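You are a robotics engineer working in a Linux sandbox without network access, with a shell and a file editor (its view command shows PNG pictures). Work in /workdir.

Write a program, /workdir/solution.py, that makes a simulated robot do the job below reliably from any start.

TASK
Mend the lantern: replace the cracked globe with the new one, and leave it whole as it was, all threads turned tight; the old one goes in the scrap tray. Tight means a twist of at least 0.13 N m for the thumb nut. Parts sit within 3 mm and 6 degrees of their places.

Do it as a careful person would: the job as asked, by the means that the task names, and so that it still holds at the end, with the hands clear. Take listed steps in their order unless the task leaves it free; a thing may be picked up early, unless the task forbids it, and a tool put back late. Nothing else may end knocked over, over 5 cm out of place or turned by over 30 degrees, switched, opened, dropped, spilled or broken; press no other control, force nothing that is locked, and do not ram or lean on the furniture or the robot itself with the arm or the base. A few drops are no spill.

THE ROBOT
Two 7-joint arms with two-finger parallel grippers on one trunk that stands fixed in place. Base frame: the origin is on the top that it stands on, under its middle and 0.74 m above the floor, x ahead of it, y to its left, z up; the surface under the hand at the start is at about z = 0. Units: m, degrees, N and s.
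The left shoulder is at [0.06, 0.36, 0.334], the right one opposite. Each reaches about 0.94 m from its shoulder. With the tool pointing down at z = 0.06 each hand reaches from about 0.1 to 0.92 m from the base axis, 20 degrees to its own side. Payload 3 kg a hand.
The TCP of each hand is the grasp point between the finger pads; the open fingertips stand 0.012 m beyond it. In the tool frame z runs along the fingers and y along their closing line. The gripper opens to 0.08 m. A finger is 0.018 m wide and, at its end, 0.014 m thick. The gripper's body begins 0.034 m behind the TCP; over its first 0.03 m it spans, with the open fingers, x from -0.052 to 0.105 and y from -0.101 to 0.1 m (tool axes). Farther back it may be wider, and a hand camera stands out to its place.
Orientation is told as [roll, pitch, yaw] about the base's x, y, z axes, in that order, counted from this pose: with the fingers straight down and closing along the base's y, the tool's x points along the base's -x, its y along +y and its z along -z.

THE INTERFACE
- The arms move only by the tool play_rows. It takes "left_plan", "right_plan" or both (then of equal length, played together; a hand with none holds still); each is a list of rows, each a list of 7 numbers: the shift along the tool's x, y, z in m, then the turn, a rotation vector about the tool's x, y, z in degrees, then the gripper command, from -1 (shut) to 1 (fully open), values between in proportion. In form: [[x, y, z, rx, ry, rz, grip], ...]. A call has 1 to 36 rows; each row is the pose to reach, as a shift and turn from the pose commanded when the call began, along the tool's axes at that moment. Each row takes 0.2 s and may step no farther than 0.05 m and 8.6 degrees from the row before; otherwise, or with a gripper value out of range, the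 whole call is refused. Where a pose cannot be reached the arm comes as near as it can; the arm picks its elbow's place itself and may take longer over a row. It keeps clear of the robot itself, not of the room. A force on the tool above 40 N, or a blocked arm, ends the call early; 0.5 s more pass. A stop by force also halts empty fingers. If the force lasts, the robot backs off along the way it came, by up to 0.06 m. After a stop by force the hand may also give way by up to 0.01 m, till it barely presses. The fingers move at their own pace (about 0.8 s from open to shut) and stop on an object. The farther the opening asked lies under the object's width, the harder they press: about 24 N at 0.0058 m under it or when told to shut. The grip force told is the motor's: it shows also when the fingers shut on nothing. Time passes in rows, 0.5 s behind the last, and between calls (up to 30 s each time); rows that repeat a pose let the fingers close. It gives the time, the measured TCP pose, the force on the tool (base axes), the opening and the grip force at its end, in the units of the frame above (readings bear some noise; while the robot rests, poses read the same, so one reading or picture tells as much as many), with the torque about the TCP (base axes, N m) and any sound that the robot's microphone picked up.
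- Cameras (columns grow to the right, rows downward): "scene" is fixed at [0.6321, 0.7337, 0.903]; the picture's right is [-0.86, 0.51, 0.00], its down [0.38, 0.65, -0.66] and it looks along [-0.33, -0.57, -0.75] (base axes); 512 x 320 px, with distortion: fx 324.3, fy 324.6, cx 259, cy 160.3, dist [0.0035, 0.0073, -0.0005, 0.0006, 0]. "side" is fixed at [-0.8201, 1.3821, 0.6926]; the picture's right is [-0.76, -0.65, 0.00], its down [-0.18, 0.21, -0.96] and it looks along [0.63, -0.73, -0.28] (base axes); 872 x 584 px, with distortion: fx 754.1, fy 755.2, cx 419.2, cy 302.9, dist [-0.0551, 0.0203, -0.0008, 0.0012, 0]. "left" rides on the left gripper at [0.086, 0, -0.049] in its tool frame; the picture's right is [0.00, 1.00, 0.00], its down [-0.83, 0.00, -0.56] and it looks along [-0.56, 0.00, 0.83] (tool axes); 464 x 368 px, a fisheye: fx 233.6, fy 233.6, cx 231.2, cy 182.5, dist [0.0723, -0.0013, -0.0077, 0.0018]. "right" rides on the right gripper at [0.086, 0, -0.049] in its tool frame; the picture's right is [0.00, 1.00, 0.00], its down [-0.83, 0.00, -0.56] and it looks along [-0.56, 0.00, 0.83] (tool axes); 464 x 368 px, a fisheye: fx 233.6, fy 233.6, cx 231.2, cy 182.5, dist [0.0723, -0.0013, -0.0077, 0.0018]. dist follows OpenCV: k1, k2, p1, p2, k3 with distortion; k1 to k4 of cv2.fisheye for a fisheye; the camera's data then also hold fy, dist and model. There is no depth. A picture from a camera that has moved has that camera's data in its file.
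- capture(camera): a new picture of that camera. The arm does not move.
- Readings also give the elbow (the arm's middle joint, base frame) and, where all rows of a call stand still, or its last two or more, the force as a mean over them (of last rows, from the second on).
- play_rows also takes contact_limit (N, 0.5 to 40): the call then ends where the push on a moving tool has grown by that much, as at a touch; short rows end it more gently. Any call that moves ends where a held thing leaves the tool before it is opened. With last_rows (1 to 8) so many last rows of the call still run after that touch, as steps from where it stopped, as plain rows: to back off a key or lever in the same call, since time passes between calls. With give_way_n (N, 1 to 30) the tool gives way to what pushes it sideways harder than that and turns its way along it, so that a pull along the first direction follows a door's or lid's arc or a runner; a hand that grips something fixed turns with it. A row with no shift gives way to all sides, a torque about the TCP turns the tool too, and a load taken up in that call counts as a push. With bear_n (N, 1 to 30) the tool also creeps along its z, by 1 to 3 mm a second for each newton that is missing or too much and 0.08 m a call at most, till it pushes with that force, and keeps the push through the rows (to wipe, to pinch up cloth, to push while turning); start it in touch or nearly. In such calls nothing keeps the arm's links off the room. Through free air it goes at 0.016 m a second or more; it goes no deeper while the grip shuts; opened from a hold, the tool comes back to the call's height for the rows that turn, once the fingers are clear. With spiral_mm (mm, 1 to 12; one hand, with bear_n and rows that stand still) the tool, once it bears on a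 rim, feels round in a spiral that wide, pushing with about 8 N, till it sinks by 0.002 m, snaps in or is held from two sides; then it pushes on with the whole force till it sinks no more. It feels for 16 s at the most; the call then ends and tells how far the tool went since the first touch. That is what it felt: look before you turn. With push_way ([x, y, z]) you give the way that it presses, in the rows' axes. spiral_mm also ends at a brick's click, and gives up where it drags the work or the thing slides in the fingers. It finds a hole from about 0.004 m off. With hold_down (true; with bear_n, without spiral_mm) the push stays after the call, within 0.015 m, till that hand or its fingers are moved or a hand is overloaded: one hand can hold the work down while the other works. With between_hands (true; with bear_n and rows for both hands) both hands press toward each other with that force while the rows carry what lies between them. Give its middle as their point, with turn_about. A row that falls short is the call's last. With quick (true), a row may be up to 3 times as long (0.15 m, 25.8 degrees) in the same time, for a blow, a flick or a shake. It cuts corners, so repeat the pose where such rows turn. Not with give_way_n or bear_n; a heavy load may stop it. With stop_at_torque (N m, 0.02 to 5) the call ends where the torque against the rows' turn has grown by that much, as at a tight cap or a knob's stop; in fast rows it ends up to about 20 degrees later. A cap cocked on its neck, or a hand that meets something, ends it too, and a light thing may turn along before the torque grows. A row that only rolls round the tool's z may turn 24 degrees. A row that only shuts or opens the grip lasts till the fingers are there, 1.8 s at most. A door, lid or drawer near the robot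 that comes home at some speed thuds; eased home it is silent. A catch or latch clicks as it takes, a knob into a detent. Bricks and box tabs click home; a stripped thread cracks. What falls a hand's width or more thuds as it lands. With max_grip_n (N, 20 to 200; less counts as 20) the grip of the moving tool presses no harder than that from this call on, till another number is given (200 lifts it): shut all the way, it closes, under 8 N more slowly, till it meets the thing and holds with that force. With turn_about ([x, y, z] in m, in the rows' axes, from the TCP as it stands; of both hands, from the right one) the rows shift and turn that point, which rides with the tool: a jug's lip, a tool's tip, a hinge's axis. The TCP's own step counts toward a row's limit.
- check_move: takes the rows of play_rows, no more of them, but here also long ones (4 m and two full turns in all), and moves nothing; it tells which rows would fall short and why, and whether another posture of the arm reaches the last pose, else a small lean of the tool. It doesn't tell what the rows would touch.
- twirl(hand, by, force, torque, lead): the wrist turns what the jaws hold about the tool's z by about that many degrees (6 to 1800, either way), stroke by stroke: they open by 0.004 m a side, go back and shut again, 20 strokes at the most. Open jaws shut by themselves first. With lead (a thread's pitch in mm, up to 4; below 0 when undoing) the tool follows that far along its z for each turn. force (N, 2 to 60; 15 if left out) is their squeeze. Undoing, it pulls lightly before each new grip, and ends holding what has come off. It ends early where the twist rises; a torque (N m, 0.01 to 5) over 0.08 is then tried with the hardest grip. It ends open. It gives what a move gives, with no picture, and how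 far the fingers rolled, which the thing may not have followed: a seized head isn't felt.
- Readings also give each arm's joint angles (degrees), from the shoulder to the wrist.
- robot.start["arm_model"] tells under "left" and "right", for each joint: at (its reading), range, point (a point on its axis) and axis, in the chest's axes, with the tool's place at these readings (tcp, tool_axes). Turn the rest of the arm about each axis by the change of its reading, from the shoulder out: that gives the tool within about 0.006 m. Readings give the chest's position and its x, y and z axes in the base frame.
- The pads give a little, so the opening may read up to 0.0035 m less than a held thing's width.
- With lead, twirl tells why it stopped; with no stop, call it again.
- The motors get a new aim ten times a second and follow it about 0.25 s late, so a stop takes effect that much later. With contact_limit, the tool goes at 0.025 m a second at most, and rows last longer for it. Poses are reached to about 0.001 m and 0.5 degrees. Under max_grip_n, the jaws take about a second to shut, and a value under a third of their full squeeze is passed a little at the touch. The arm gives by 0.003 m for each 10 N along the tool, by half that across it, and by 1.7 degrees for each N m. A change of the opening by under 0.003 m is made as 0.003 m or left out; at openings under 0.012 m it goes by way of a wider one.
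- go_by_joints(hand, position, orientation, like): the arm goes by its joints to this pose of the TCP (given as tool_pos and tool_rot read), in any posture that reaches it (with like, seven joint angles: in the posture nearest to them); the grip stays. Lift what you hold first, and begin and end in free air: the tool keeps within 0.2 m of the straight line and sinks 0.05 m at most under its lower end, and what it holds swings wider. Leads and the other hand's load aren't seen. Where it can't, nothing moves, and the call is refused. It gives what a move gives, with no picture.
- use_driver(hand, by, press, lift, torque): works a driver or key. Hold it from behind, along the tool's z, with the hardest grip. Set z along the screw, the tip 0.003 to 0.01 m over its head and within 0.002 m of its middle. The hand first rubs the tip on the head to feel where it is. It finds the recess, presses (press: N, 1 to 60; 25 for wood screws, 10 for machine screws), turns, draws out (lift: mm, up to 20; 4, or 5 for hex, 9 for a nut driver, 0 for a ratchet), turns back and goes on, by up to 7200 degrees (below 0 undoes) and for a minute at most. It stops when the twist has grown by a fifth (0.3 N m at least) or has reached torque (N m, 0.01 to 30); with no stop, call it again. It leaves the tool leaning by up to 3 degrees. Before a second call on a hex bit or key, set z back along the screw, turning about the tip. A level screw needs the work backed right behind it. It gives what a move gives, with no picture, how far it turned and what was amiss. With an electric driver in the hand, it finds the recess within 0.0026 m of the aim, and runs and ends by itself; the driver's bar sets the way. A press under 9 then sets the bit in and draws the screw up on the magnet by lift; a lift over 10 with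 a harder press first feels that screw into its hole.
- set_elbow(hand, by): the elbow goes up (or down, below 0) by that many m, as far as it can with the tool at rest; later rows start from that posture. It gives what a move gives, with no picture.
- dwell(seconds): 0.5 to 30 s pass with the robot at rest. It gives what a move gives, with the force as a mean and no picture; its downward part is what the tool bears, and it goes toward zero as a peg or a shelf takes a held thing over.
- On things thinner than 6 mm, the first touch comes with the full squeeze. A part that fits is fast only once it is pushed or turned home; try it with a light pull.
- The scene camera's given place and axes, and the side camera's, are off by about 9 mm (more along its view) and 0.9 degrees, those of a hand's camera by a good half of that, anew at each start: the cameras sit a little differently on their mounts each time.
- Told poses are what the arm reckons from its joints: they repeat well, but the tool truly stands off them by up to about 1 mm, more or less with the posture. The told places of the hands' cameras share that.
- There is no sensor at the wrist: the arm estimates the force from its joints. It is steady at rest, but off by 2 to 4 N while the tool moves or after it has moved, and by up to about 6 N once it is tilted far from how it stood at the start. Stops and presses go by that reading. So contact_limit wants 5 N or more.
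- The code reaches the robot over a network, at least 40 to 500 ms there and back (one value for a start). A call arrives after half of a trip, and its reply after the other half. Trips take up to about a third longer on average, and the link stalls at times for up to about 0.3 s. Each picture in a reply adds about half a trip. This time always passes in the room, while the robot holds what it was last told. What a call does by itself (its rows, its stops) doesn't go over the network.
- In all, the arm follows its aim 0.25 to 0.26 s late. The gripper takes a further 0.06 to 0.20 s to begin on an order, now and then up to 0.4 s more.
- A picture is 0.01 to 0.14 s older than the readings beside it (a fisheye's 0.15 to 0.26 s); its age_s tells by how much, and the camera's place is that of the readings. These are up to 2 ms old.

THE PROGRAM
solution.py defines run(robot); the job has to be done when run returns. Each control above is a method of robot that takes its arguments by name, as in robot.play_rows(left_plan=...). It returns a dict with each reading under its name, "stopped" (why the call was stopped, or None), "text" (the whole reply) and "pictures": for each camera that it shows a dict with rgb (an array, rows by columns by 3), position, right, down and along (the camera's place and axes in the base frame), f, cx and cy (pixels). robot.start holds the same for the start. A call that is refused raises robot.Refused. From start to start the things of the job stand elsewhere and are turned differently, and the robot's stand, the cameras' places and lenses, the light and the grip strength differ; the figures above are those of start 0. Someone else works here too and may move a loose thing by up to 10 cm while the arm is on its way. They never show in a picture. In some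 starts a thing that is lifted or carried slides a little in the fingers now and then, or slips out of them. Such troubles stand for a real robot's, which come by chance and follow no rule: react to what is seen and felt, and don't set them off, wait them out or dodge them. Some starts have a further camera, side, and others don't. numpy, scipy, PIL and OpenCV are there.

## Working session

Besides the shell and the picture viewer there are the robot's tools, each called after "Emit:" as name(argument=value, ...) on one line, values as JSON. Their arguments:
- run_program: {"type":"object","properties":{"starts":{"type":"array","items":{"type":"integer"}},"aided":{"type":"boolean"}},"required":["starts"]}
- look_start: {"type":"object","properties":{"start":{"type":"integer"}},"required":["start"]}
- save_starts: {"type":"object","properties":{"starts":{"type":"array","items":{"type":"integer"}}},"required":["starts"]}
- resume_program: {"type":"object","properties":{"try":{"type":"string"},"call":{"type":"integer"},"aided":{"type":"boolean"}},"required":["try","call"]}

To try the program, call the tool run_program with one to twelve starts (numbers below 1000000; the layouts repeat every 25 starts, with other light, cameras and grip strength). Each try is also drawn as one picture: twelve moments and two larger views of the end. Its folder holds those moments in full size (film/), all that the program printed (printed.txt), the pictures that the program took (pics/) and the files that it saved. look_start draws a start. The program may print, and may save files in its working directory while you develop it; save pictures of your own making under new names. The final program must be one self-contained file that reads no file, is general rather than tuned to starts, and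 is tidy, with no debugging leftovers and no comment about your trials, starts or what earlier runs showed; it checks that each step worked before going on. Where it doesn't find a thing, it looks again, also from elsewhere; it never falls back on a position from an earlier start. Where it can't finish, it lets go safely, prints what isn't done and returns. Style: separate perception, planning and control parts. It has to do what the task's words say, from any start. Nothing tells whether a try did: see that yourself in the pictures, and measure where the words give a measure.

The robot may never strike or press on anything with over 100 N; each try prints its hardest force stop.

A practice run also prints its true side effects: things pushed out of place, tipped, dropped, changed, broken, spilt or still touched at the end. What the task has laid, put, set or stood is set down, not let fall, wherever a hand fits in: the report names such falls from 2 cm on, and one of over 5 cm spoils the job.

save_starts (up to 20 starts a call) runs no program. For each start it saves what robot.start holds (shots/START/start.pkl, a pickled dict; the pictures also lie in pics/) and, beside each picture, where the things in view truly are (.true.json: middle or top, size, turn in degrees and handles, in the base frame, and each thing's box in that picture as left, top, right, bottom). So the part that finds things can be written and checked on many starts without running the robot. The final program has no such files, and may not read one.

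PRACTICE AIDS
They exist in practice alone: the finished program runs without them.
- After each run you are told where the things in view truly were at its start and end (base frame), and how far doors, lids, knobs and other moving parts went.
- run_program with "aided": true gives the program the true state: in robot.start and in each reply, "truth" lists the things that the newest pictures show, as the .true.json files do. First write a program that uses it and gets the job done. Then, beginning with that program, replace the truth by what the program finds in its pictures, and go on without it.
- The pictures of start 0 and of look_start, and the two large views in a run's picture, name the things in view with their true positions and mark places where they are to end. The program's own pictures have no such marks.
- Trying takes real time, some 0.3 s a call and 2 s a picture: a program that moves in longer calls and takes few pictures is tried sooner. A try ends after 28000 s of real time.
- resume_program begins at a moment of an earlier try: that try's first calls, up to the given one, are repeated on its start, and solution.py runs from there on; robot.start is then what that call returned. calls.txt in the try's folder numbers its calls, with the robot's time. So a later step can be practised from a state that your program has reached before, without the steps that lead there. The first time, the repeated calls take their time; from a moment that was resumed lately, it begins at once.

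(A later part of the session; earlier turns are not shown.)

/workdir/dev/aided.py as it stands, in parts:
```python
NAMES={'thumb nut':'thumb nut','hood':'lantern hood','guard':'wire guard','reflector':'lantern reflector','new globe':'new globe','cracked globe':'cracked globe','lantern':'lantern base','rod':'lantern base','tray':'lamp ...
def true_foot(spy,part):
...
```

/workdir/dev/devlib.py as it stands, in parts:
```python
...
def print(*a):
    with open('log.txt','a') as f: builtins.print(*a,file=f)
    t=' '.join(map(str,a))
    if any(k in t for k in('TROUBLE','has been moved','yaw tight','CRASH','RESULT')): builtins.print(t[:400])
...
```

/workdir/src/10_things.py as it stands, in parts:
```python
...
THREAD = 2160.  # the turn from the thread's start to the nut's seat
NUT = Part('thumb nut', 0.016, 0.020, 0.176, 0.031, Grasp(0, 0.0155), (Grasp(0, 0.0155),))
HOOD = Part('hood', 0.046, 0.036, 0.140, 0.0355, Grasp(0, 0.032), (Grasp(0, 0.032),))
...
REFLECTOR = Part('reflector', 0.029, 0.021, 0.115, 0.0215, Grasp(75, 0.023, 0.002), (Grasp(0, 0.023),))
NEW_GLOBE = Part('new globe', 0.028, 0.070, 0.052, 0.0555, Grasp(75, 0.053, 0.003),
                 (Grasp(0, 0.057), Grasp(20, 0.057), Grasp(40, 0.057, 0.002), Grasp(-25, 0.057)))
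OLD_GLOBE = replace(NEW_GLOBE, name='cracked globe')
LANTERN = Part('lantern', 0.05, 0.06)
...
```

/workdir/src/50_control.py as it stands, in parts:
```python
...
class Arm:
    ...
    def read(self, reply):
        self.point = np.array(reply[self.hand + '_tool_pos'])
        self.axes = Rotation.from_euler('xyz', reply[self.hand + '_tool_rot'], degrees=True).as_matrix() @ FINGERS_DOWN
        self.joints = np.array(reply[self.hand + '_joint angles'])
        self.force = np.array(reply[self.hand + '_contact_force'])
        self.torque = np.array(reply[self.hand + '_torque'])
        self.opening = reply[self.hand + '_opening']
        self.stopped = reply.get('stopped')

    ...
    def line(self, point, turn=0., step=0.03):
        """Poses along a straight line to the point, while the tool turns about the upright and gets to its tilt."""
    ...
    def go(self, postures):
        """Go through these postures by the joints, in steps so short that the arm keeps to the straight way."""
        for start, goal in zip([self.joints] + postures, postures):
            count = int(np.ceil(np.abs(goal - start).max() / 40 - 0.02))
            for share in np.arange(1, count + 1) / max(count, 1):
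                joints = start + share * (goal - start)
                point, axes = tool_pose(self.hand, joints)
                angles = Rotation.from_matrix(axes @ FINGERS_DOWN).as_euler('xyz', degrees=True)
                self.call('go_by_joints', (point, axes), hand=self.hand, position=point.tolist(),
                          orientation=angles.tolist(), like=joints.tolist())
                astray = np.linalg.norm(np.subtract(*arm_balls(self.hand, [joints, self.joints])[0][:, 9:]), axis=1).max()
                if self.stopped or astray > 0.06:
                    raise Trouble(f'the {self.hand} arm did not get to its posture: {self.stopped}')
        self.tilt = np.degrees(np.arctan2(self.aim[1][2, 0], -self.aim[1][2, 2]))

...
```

View /workdir/pics/m.png

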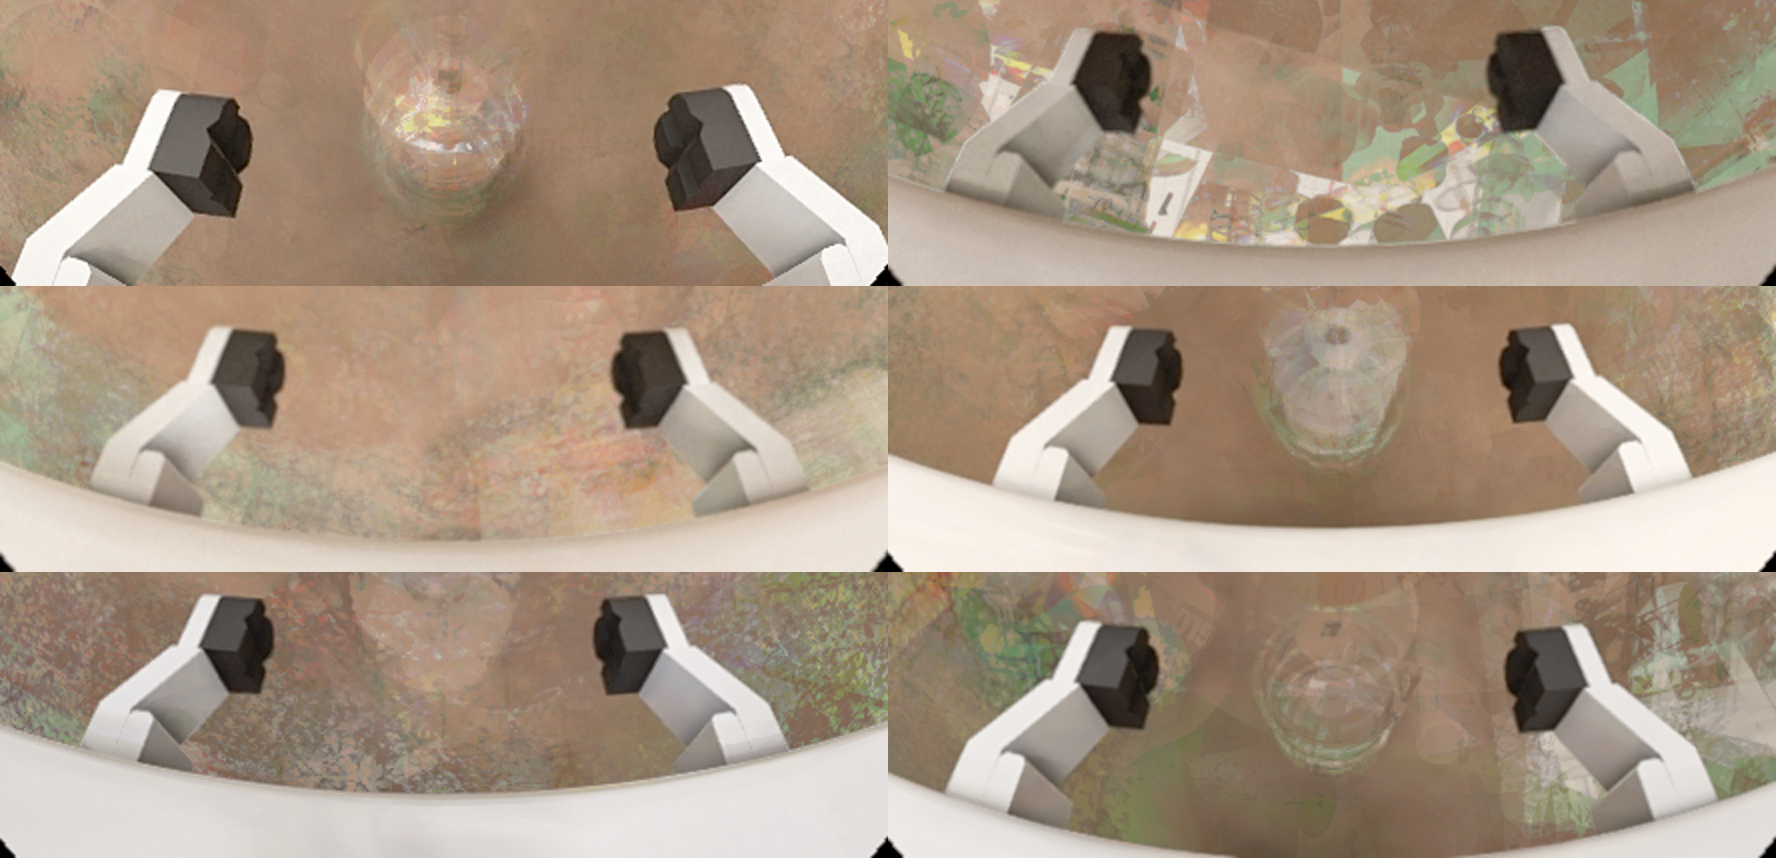

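```bash
cd /workdir; cat > dev/vis0.py <<'EOF'
# offline helpers: data set, views, edge score, CEM
import pickle,glob,cv2,numpy as np,os,sys
from scipy.spatial.transform import Rotation
UP=np.array([0,0,1.])
H={'thumb nut':.02,'lantern hood':.036,'wire guard':.097,'lantern reflector':.021,'new globe':.07,'cracked globe':.07}
def load(f):
    d=pickle.load(open(f,'rb')); d['pic']['rgb']=cv2.imread(f[:-4]+'.png')[:,:,::-1].copy(); d['file']=f; d['tag']=f[:-4].split('_')[-1]
    h=d['hand']; r=d['read']; d['opening']=r[h+'_opening']; d['tcp']=np.array(r[h+'_tool_pos'])
    d['R']=Rotation.from_euler('xyz',r[h+'_tool_rot'],degrees=True).as_matrix()@np.diag([-1,1,-1.]); return d
def foot(d,n):
    t=d['truth'].get(n)
    if t is None or n not in d['seen'] or t.get('tilt',0)>0: return None
    c=np.array(t['centre'],float)
    if n=='lantern base':
        a=np.radians(t['yaw']); return np.array([c[0]-.003*np.cos(a),c[1]-.003*np.sin(a),0])
    f=c-H[n]/2*UP
    for z in(0,.052,.14,.176,.115,.063,.004):
        if abs(f[2]-z)<.0012: f[2]=z
    return f
class V:
    def __init__(s,pic,blur=1.):
        s.p=pic; s.T=np.column_stack([pic['right'],pic['down'],pic['along']]); s.o=np.array(pic['position']); s.set(blur)
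    def set(s,blur):
        im=cv2.GaussianBlur(np.sqrt(s.p['rgb'].astype(np.float32)+8),(0,0),blur)
        s.gx=cv2.Sobel(im,-1,1,0,ksize=1)*blur/2; s.gy=cv2.Sobel(im,-1,0,1,ksize=1)*blur/2
    def cam(s,P): return (P-s.o)@s.T
    def lens(s,Q):
        x,y,z=np.moveaxis(Q,-1,0); r=np.hypot(x,y)+1e-9; a=np.arctan2(r,z); k=a*np.polyval([*s.p['dist'][::-1],1],a*a)/r
        return np.stack([s.p['f']*k*x+s.p['cx'],s.p['fy']*k*y+s.p['cy']],-1)
    def proj(s,P,m):
        m=np.asarray(m); Q=s.cam(P)
        if m.ndim==1: return s.lens((Q-m[:3])@Rotation.from_rotvec(m[3:]).as_matrix())
        return s.lens((Q[None]-m[:,None,:3])@Rotation.from_rotvec(m[:,3:]).as_matrix())
    def eye(s,m): return s.o+s.T@m[:3]
    def normals(s,P,D,m):
        t=s.proj(P+1e-4*D,m)-s.proj(P,m); t/=np.linalg.norm(t,axis=-1,keepdims=True)+1e-12; return t[...,::-1]*[1,-1]
    def grad(s,U,N):
        U=np.atleast_2d(U.astype(np.float32)); sh=U.shape; U=U.reshape(-1,sh[-2],2)
        g=cv2.remap(s.gx,U,None,cv2.INTER_LINEAR).reshape(sh[:-1]+(3,))*N[...,:1]+cv2.remap(s.gy,U,None,cv2.INTER_LINEAR).reshape(sh[:-1]+(3,))*N[...,1:]
        return g
    def edge(s,U,N):
        g=np.linalg.norm(s.grad(U,N),axis=-1); return g/(g+1.0)
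def ring(c,r,z,n=36):
    a=np.arange(n)*2*np.pi/n+r*999; d=np.stack([np.cos(a),np.sin(a),0*a],1); return c+r*d+z*UP,np.cross(UP,d)
def cem(score,x,sig,rounds=14,n=200,rng=np.random.default_rng(0)):
    C=np.diag(np.array(sig,float)**2); x=np.array(x,float)
    for i in range(rounds):
        X=rng.multivariate_normal(x,C,n,method='cholesky'); X[0]=x; s=score(X); E=X[np.argsort(-s)[:n//8]]
        C=.3*C+.7*(E-x).T@(E-x)/len(E); x=E.mean(0)
    return x,score(x[None])[0]
def sheet(ims,cols,f='/workdir/pics/m.png'):
    Hh=max(i.shape[0] for i in ims);W=max(i.shape[1] for i in ims)
    out=np.zeros((Hh*-(-len(ims)//cols),W*cols,3),np.uint8)
    for i,im in enumerate(ims): out[i//cols*Hh:i//cols*Hh+im.shape[0],i%cols*W:i%cols*W+im.shape[1]]=im
    cv2.imwrite(f,out)
def crop(rgb,U,c,half,k,gamma=.7,label=''):
    x0,y0=c[0]-half,c[1]-half; im=(255*(rgb[:,:,::-1]/255.)**gamma).astype(np.uint8)
    im=cv2.warpAffine(im,np.array([[k,0,-k*x0],[0,k,-k*y0]],float),(int(2*half*k),)*2,flags=cv2.INTER_CUBIC)
    for u in (np.reshape(U,(-1,2))-[x0,y0])*k: cv2.circle(im,tuple(np.round(u*16).astype(int).tolist()),14,(0,255,255),-1,cv2.LINE_AA,4)
    cv2.putText(im,label,(2,12),0,.4,(255,255,0),1); return im
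EOF
cat > dev/cal1.py <<'EOF'
from vis0 import *
# first mounts from hood rim, reflector disc, globe rim with the true places
RINGS={'lantern hood':[(.046,.002),(.018,.036)],'new globe':[(.028,.07),(.026,.07)],'lantern reflector':[(.029,.008),(.011,.021)],'wire guard':[(.013,.097)],'lantern base':[(.044,.002)],'thumb nut':[(.015,.02)]}
def samples(d):
    P,D=[],[]; F={n:foot(d,n) for n in RINGS}
    for n,rs in RINGS.items():
        f=F[n]
        if f is None: continue
        if n!='lantern hood' and n!='thumb nut' and n!='lantern base' and F['lantern hood'] is not None and np.linalg.norm((f-F['lantern hood'])[:2])<.02: continue
        for r,z in rs: p,t=ring(f,r,z,24); P.append(p); D.append(t)
    return (np.concatenate(P),np.concatenate(D)) if P else None
out={}
for run in sorted(glob.glob('/workdir/runs/02[367]_*')):
    for h in 'lr':
        ds=[d for d in map(load,sorted(glob.glob(f'{run}/p*_{h}_*.pkl'))) if d['tag'] in('survey','look','entry','left')]
        S=[(V(d['pic']),*s) for d in ds if (s:=samples(d))]
        if len(S)<10: continue
        m=np.zeros(6); pri=np.array([.006]*3+[.007]*3)
        for blur,sig in((4,pri),(2,pri/3),(1,pri/6)):
            K=[]
            for v,P,D in S:
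                v.set(blur); U=v.proj(P,m); k=(U[:,0]>20)&(U[:,0]<444)&(U[:,1]>8)&(U[:,1]<np.where(abs(U[:,0]-231)<60,325,240))
                if k.any(): K.append((v,P[k],v.normals(P[k],D[k],m)))
            n=sum(len(k[1]) for k in K)
            m,s=cem(lambda X:sum(v.edge(v.proj(P,X),N).sum(1) for v,P,N in K)/n-1e-4*((X/pri)**2).sum(1),m,sig,10,120)
        out[run,h]=m; print(run[-11:],h,len(S),(m[:3]*1000).round(1),np.degrees(m[3:]).round(2),round(s,3),flush=True)
pickle.dump(out,open('/workdir/dev/mounts0.pkl','wb'))
EOF
cd dev && time python3 cal1.py
```

```text
/023_start0 l 18 [ 2.1  6.1 10.3] [ 0.4  -0.14 -0.01] 0.44
/023_start0 r 16 [ 8.  -2.8 -1.4] [ 0.13  0.62 -0.75] 0.451
/023_start2 l 13 [ 1.9 10.4 -6.8] [0.17 0.34 0.46] 0.393
/023_start2 r 21 [-2.8 -3.7 17.9] [-0.71  0.49  0.14] 0.464
/023_start3 r 28 [ 0.2  3.6 -8.7] [ 0.45 -0.4  -0.13] 0.442
/026_start4 l 17 [ 2.  -1.2  0. ] [-0.16  0.34  0.65] 0.415
/026_start4 r 18 [1.5 2.8 1.4] [-0.18  0.27 -0.43] 0.464
/027_start1 r 13 [-5.1  2.2  2.8] [ 0.11  0.69 -0.04] 0.436
027_start10 l 15 [-1.7 -5.2  5.4] [ 0.18 -0.46  0.06] 0.42
027_start10 r 19 [-5.3  0.6 15.6] [0.23 0.01 0.4 ] 0.396
027_start11 l 10 [  3.1   1.2 -10.2] [ 0.47  0.05 -0.06] 0.441
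027_start11 r 21 [-4.2  3.2 -2.4] [-0.1   0.57 -1.02] 0.442
027_start13 l 14 [ 2.9 -3.   0.5] [-1.12 -0.76 -0.46] 0.467
027_start13 r 17 [  1.9   5.6 -10.4] [-0.83  0.18  0.01] 0.415
027_start14 l 18 [6.4 3.2 3.8] [-0.02 -0.43  0.3 ] 0.434
027_start14 r 13 [ 1.1 -0.3  3.9] [-0.81  0.78 -0.05] 0.443
027_start15 l 12 [ 0.8  3.7 -4.9] [ 0.54 -0.85 -0.12] 0.454
027_start15 r 19 [-4.   5.4 -6.1] [ 0.61 -0.35 -0.18] 0.423
/027_start5 l 21 [-0.5  0.4 -8.7] [-0.35 -0.2   0.23] 0.431
/027_start5 r 14 [-3.8  2.5 -8.6] [-0.43  0.71 -0.64] 0.406
/027_start6 l 21 [-2.2 -8.7 -5.7] [ 0.16 -0.86 -0.37] 0.456
/027_start6 r 17 [-0.9  2.9 -0.8] [0.56 0.12 0.24] 0.377
real	0m16.707s
user	0m15.978s
sys	0m0.668s
```

```bash
cd /workdir/dev; cat > prof.py <<'EOF'
from vis0 import *
M=pickle.load(open(sys.argv[1],'rb'))
names=['lantern hood','thumb nut','lantern reflector','new globe','wire guard','lantern base']
ims=[]
data=[(m,load(f)) for (run,h),m in M.items() for f in sorted(glob.glob(f'{run}/p*_{h}_*.pkl')) if f[:-4].split('_')[-1] in('look','left','held','meet')]
for n in names:
    h=H.get(n,.195); rr=np.arange(0,.052,.0004); zz=np.arange(-.005,h+.005,.0004); A=np.zeros((len(zz),len(rr))); W=A+1e-3; cnt=0
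    for m,d in data:
        f=foot(d,n)
        if f is None: continue
        v=V(d['pic'],.7); 
        if np.linalg.norm(f+h*.8*UP-v.o)>.25: continue
        above={'lantern reflector':'wire guard','new globe':'lantern reflector','wire guard':'lantern hood','lantern base':'wire guard'}.get(n)
        if above and above in d['truth'] and np.linalg.norm((np.array(d['truth'][above]['centre'])-f)[:2])<.02: continue
        cnt+=1
        if cnt>70: break
        for a in np.arange(0,6.28,.39)+cnt:
            e=np.array([np.cos(a),np.sin(a),0]); P=(f+rr[None,:,None]*e+zz[:,None,None]*UP); U=v.proj(P,m); N=v.normals(P,np.cross(UP,e),m)
            k=(U[...,0]>20)&(U[...,0]<444)&(U[...,1]>8)&(U[...,1]<np.where(abs(U[...,0]-231)<25,325,245 if d['tag'] in('held','meet') else np.where(abs(U[...,0]-231)<70,325,240)))
            A+=v.edge(U,N)*k; W+=k
    A/=W; im=cv2.applyColorMap(np.clip((A-.08)*255/(A[W>50].max()-.08),0,255).astype(np.uint8),cv2.COLORMAP_INFERNO)[::-1]
    k=2 if h>.1 else 3
    im=cv2.resize(im,None,fx=k,fy=k,interpolation=cv2.INTER_CUBIC)
    for z in np.arange(0,h+.001,.01):
        y=int(im.shape[0]-((z+.005)/.0004+.5)*k); cv2.line(im,(0,y),(6,y),(0,255,0)); cv2.putText(im,str(round(z*1000)),(8,y+4),0,.35,(0,255,0))
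        for r in np.arange(.01,.051,.01): cv2.circle(im,(int((r/.0004+.5)*k),y),1,(0,255,0),-1)
    cv2.putText(im,f'{n} {cnt}',(60,12),0,.45,(255,255,255)); ims.append(im)
o=np.zeros((1000,390*3+260,3),np.uint8); y=0
for im in ims[:3]: o[y:y+im.shape[0],:390]=im[:,:390]; y+=im.shape[0]+5
o[:ims[3].shape[0],390:780]=ims[3][:,:390]; o[:ims[4].shape[0],780:1170]=ims[4][:,:390]; o[:1000,1170:]=ims[5][-1000:,:260]
cv2.imwrite('/workdir/pics/m.png',o)
EOF
time python3 prof.py mounts0.pkl
```

```text
real	0m41.836s
user	0m40.645s
sys	0m1.336s
```

View /workdir/pics/m.png

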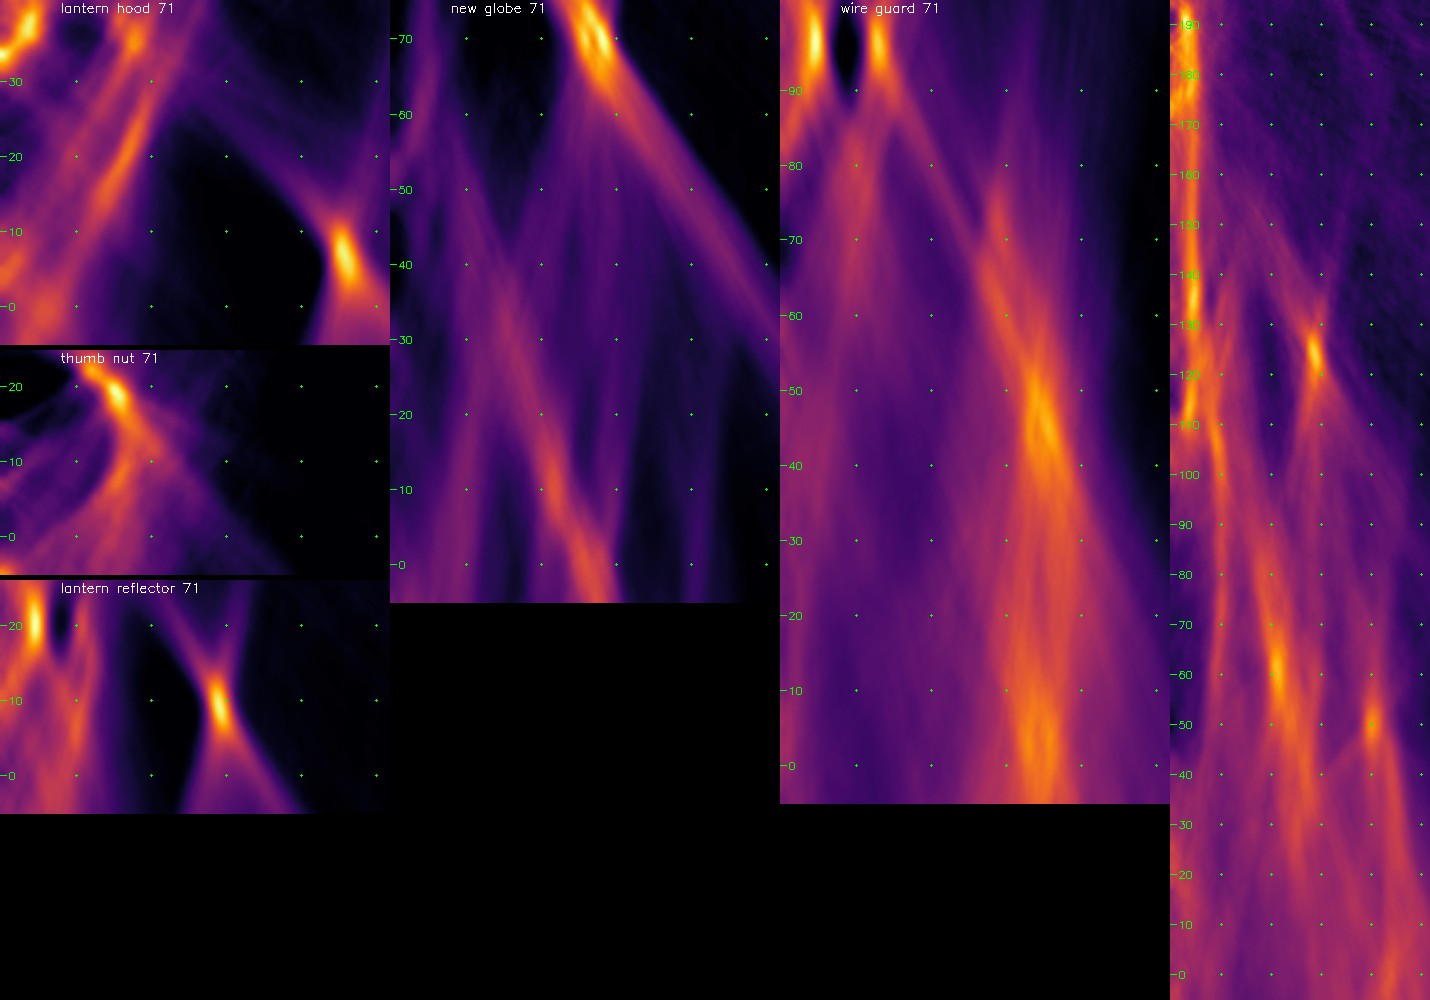

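```bash
cd /workdir/dev; cat > zoom.py <<'EOF'
from vis0 import *
M=pickle.load(open('mounts0.pkl','rb'))
ims=[]
for run,p,n,z,half in [('023_start2','p024','lantern base',.1,90),('023_start2','p023','lantern base',.1,90),('027_start5','p027','lantern base',.12,100),('027_start5','p028','lantern base',.1,75),
  ('027_start5','p010','lantern hood',.0,110),('027_start5','p015','lantern hood',.02,100),('027_start5','p012','thumb nut',.01,60),('027_start5','p014','lantern hood',0,75),
  ('027_start5','p019','wire guard',.07,55),('027_start5','p018','wire guard',.09,80),('027_start5','p021','lantern reflector',0,80),('027_start5','p031','lantern reflector',.01,70)]:
    d=load(glob.glob(f'/workdir/runs/{run}/{p}*.pkl')[0]); m=M['/workdir/runs/'+run,d['hand'][0]]; v=V(d['pic']); f=foot(d,n)
    if f is None: f=np.array(d['truth'][n]['centre']); z=0
    ims.append(crop(d['pic']['rgb'],[],v.proj(f+z*UP,m),half,200/half,label=p+d['tag']))
sheet(ims,4)
EOF
python3 zoom.py
```

```text
(no output)
```

View /workdir/pics/m.png

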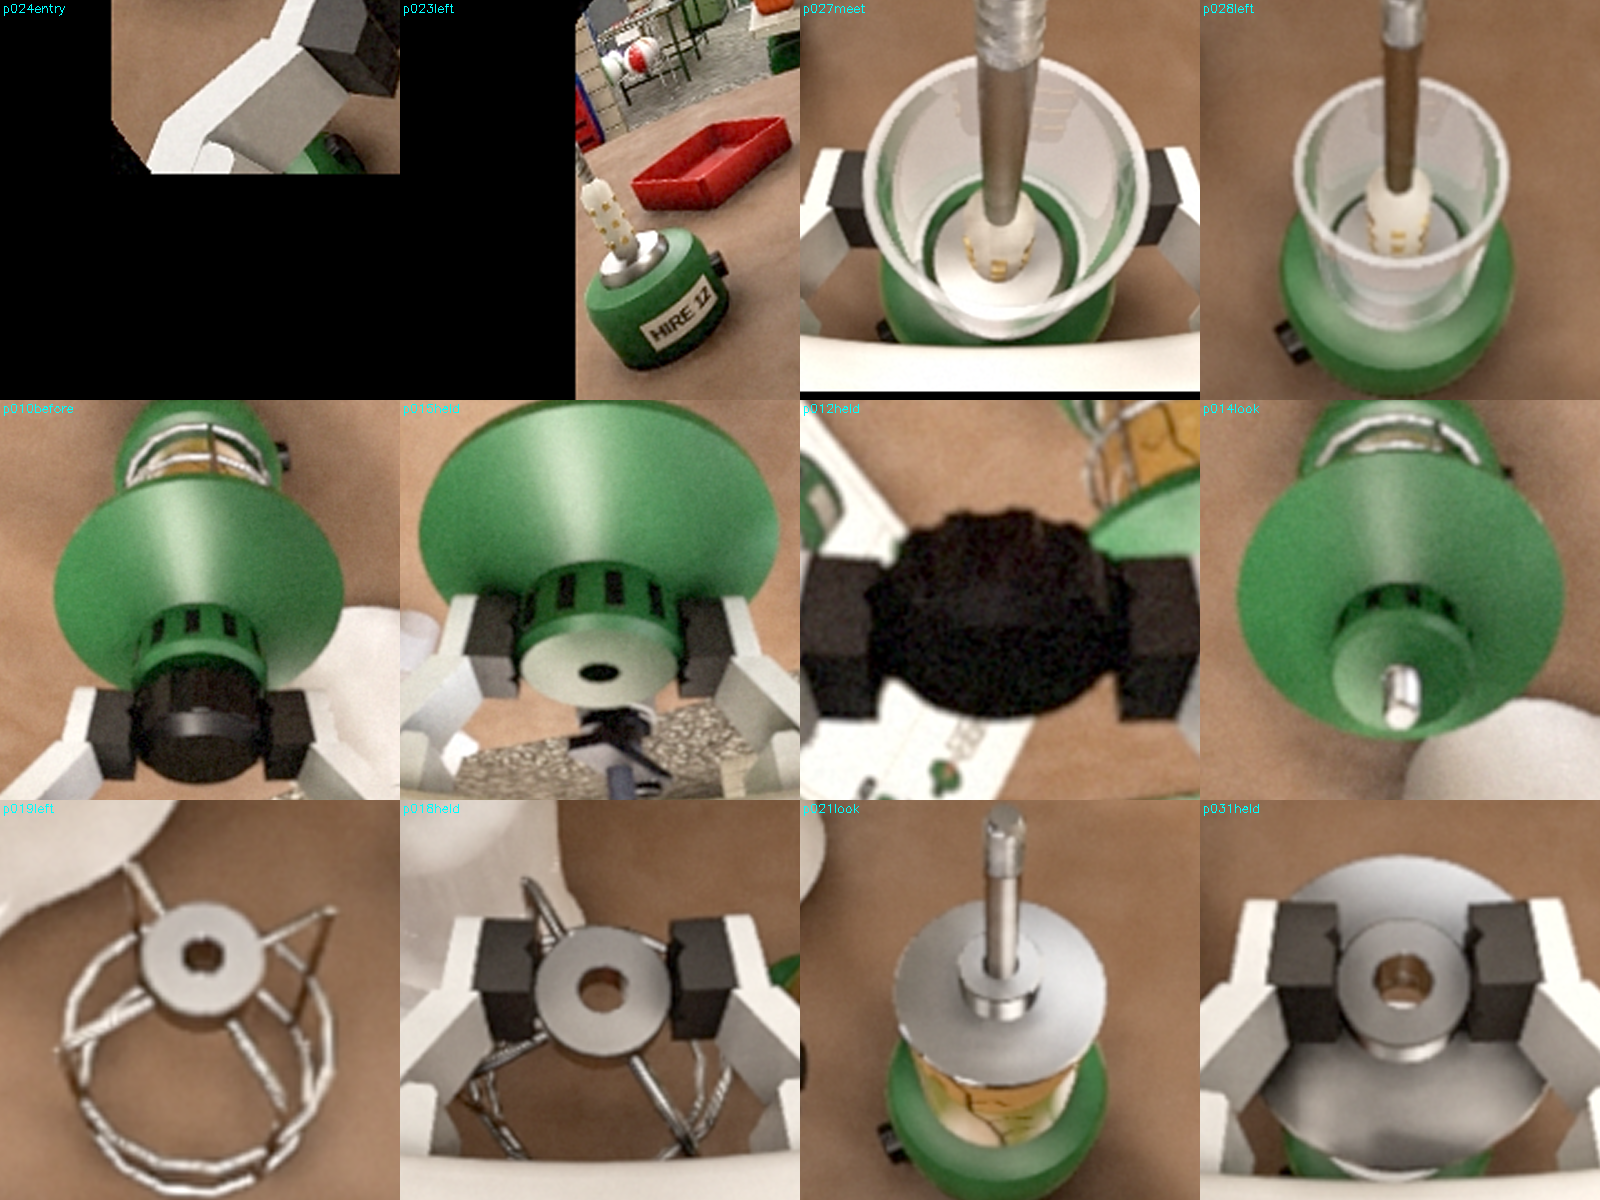

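```bash
cd /workdir/dev; cat > shapes0.py <<'EOF'
from vis0 import *
# radius, bottom, top, opaque
SH={'lantern base':[(.044,0,.045,1),(.040,.052,.052,1),(.0215,.061,.061,1),(.008,.07,.11,1),(.004,.11,.19,1)],
'lantern hood':[(.046,0,.006,1),(.018,.02,.036,1),(.0045,.036,.036,0)],
'thumb nut':[(.0158,0,.0185,1)],
'lantern reflector':[(.029,.009,.009,1),(.011,.012,.021,1),(.0047,.021,.021,0)],
'new globe':[(.028,0,.07,0),(.026,.07,.07,0)],
'cracked globe':[(.028,0,.07,1)],
'wire guard':[(.013,.084,.097,1),(.0047,.097,.097,0),(.033,.046,.046,0),(.036,.046,.046,0),(.033,.002,.002,0),(.036,.002,.002,0)]}
def outline(cyl,eye):
    P,D=[],[]
    for (x,y),r,z0,z1,op in cyl:
        c=np.array([x,y,0])
        for z in {z0,z1}: p,t=ring(c,r,z,int(200*r**.5)); P.append(p); D.append(t)
        if z1>z0:
            e=(eye-c)[:2]; a=np.arctan2(e[1],e[0]); b=np.arccos(min(1,r/np.hypot(*e))); zs=np.linspace(z0,z1,int((z1-z0)/.006)+3)[1:-1]
            for s in(a-b,a+b): P.append(c+r*np.array([np.cos(s),np.sin(s),0])+zs[:,None]*UP); D.append(np.tile(UP,(len(zs),1)))
    P,D=np.concatenate(P),np.concatenate(D); ray=eye-P; ok=np.ones(len(P),bool)
    for c,r,z0,z1,op in cyl:
        if op:
            t0,t1=[np.clip((z-P[:,2])/ray[:,2],0,1) for z in(z0,z1)]; q=P[:,:2]-c
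            t=np.clip(-(q*ray[:,:2]).sum(1)/(ray[:,:2]**2).sum(1),np.minimum(t0,t1),np.maximum(t0,t1))
            ok&=(np.linalg.norm(q+t[:,None]*ray[:,:2],axis=1)>r-.0006)|(P[:,2]>z1-1e-4)
    return P[ok],D[ok]
def cylinders(d):
    o=[]
    for n,cs in SH.items():
        f=foot(d,n)
        if f is not None: o+=[(f[:2],r,f[2]+a,f[2]+b,op) for r,a,b,op in cs]
    return o
EOF
cat > cal2.py <<'EOF'
from shapes0 import *
M=pickle.load(open('mounts0.pkl','rb')); out={}
for (run,h),m in M.items():
    ds=[d for d in map(load,sorted(glob.glob(f'{run}/p*_{h}_*.pkl'))) if d['tag'] in('survey','look','entry','left')]
    pri=np.array([.004,.004,.008]+[.009]*3); m0=m
    for blur,sig in((1.5,pri/5),(.8,pri/12)):
        K=[]
        for d in ds:
            c=cylinders(d)
            if not c: continue
            v=V(d['pic'],blur); P,D=outline(c,v.eye(m)); U=v.proj(P,m); k=(U[:,0]>20)&(U[:,0]<444)&(U[:,1]>8)&(U[:,1]<np.where(abs(U[:,0]-231)<60,325,240))
            if d['tag']=='survey': k&=np.arange(len(k))%3==0
            if k.any(): K.append((v,P[k],v.normals(P[k],D[k],m)))
        n=sum(len(k[1]) for k in K)
        m,s=cem(lambda X:sum(v.edge(v.proj(P,X),N).sum(1) for v,P,N in K)/n-1e-4*((X/pri)**2).sum(1),m,sig,10,100)
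    out[run,h]=m; print(run[-11:],h,(m[:3]*1000).round(1),np.degrees(m[3:]).round(2),round(s,3),'d',((m-m0)[:3]*1000).round(1),flush=True)
pickle.dump(out,open('mounts1.pkl','wb'))
EOF
cat > fing0.py <<'EOF'
from vis0 import *
M=pickle.load(open('mounts1.pkl','rb')); F=[]
for (run,h),m in M.items():
    ds=[d for d in map(load,sorted(glob.glob(f'{run}/p*_{h}_*.pkl'))) if d['opening']>.0795]
    pic=dict(ds[0]['pic']); pic['rgb']=np.median([d['pic']['rgb'] for d in ds],0).astype(np.uint8)
    # camera in the tool frame, nominal
    a=np.radians(34); pic.update(position=np.array([.086,0,-.049]),right=np.array([0,1.,0]),down=np.array([-np.cos(a),0,-np.sin(a)]),along=np.array([-np.sin(a),0,np.cos(a)]))
    loc=np.mean([[d['R'].T@(np.array(d['pic']['position'])-d['tcp'])]+[d['R'].T@d['pic'][k] for k in('right','down','along')] for d in ds],0)
    print(run[-8:],h,(loc[0]*1000).round(1),loc[3].round(3),'sd',(np.std([d['R'].T@(np.array(d['pic']['position'])-d['tcp']) for d in ds],0)*1000).round(1))
    F.append((pic,m,loc,run,h))
pickle.dump(F,open('fing.pkl','wb'))
EOF
time python3 cal2.py | tail -8; python3 fing0.py | head -8
```

```text
027_start14 l [6.3 1.8 2.3] [-0.25 -0.22  0.33] 0.466 d [-0.1 -1.4 -1.5]
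027_start14 r [1.6 0.4 3.6] [-0.27  0.67 -0.03] 0.432 d [ 0.5  0.7 -0.3]
027_start15 l [ 1.9  3.1 -4.7] [ 0.13 -0.97 -0.04] 0.479 d [ 1.1 -0.6  0.3]
027_start15 r [-4.1  4.2 -8.3] [ 0.49 -0.46  0.13] 0.416 d [-0.1 -1.2 -2.2]
/027_start5 l [-2.  -0.4 -9.7] [-0.45  0.26  0.05] 0.45 d [-1.4 -0.8 -1. ]
/027_start5 r [-1.9  0.8 -7.3] [-0.59  0.1  -0.18] 0.417 d [ 1.9 -1.7  1.3]
/027_start6 l [-2.6 -8.5 -4.4] [ 0.21 -0.65 -0.31] 0.461 d [-0.5  0.2  1.2]
/027_start6 r [-0.9  1.4 -1.5] [0.25 0.01 0.18] 0.41 d [ 0.  -1.5 -0.7]
3_start0 l [ 85.6   0.2 -48.3] [-0.562 -0.     0.827] sd [0.7 1.2 0.3]
3_start0 r [ 85.6   1.3 -49.4] [-0.561  0.001  0.828] sd [0.7 0.6 0.6]
3_start2 l [ 87.4   1.  -47.1] [-0.562 -0.     0.827] sd [0.9 0.6 0.5]
3_start2 r [ 85.4   0.  -49.7] [-0.562 -0.     0.827] sd [0.6 1.2 0.6]
3_start3 r [ 86.    0.3 -48.5] [-0.562 -0.     0.827] sd [0.7 0.7 0.7]
6_start4 l [ 85.8   0.2 -48.4] [-0.562 -0.001  0.827] sd [0.8 0.8 0.3]
6_start4 r [ 85.9  -0.5 -48.4] [-0.562 -0.     0.827] sd [0.4 0.8 0.7]
7_start1 r [ 85.9   0.  -49.4] [-0.563 -0.     0.826] sd [1.  0.7 0.7]
real	0m18.141s
user	0m18.183s
sys	0m0.160s
```

```bash
cd /workdir && ls && wc -l src/*.py dev/*.py
```

```text
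build.sh
dev
pics
runs
shots
solution.py
src
start0
   22 src/00_head.py
   35 src/10_things.py
  106 src/20_kinematics.py
   15 src/29_map.py
  357 src/40_planning.py
  104 src/50_control.py
  345 src/60_job.py
   54 dev/aided.py
   70 dev/base.py
   27 dev/cal1.py
   17 dev/cal2.py
   64 dev/col.py
   29 dev/devlib.py
   17 dev/e1.py
   17 dev/e10.py
   18 dev/e11.py
   13 dev/e12.py
   19 dev/e2.py
   15 dev/e3.py
   31 dev/e4.py
   18 dev/e5.py
   18 dev/e6.py
   17 dev/e7.py
   25 dev/e8.py
   19 dev/e9.py
   15 dev/feas.py
   11 dev/fing0.py
   37 dev/kin.py
   19 dev/lay.py
   10 dev/lay2.py
   15 dev/m2.py
   14 dev/mont.py
   36 dev/ov.py
   31 dev/prof.py
   25 dev/s1.py
   30 dev/shapes0.py
    8 dev/tw.py
   34 dev/tw2.py
   60 dev/vis0.py
   10 dev/zoom.py
 1827 total
```

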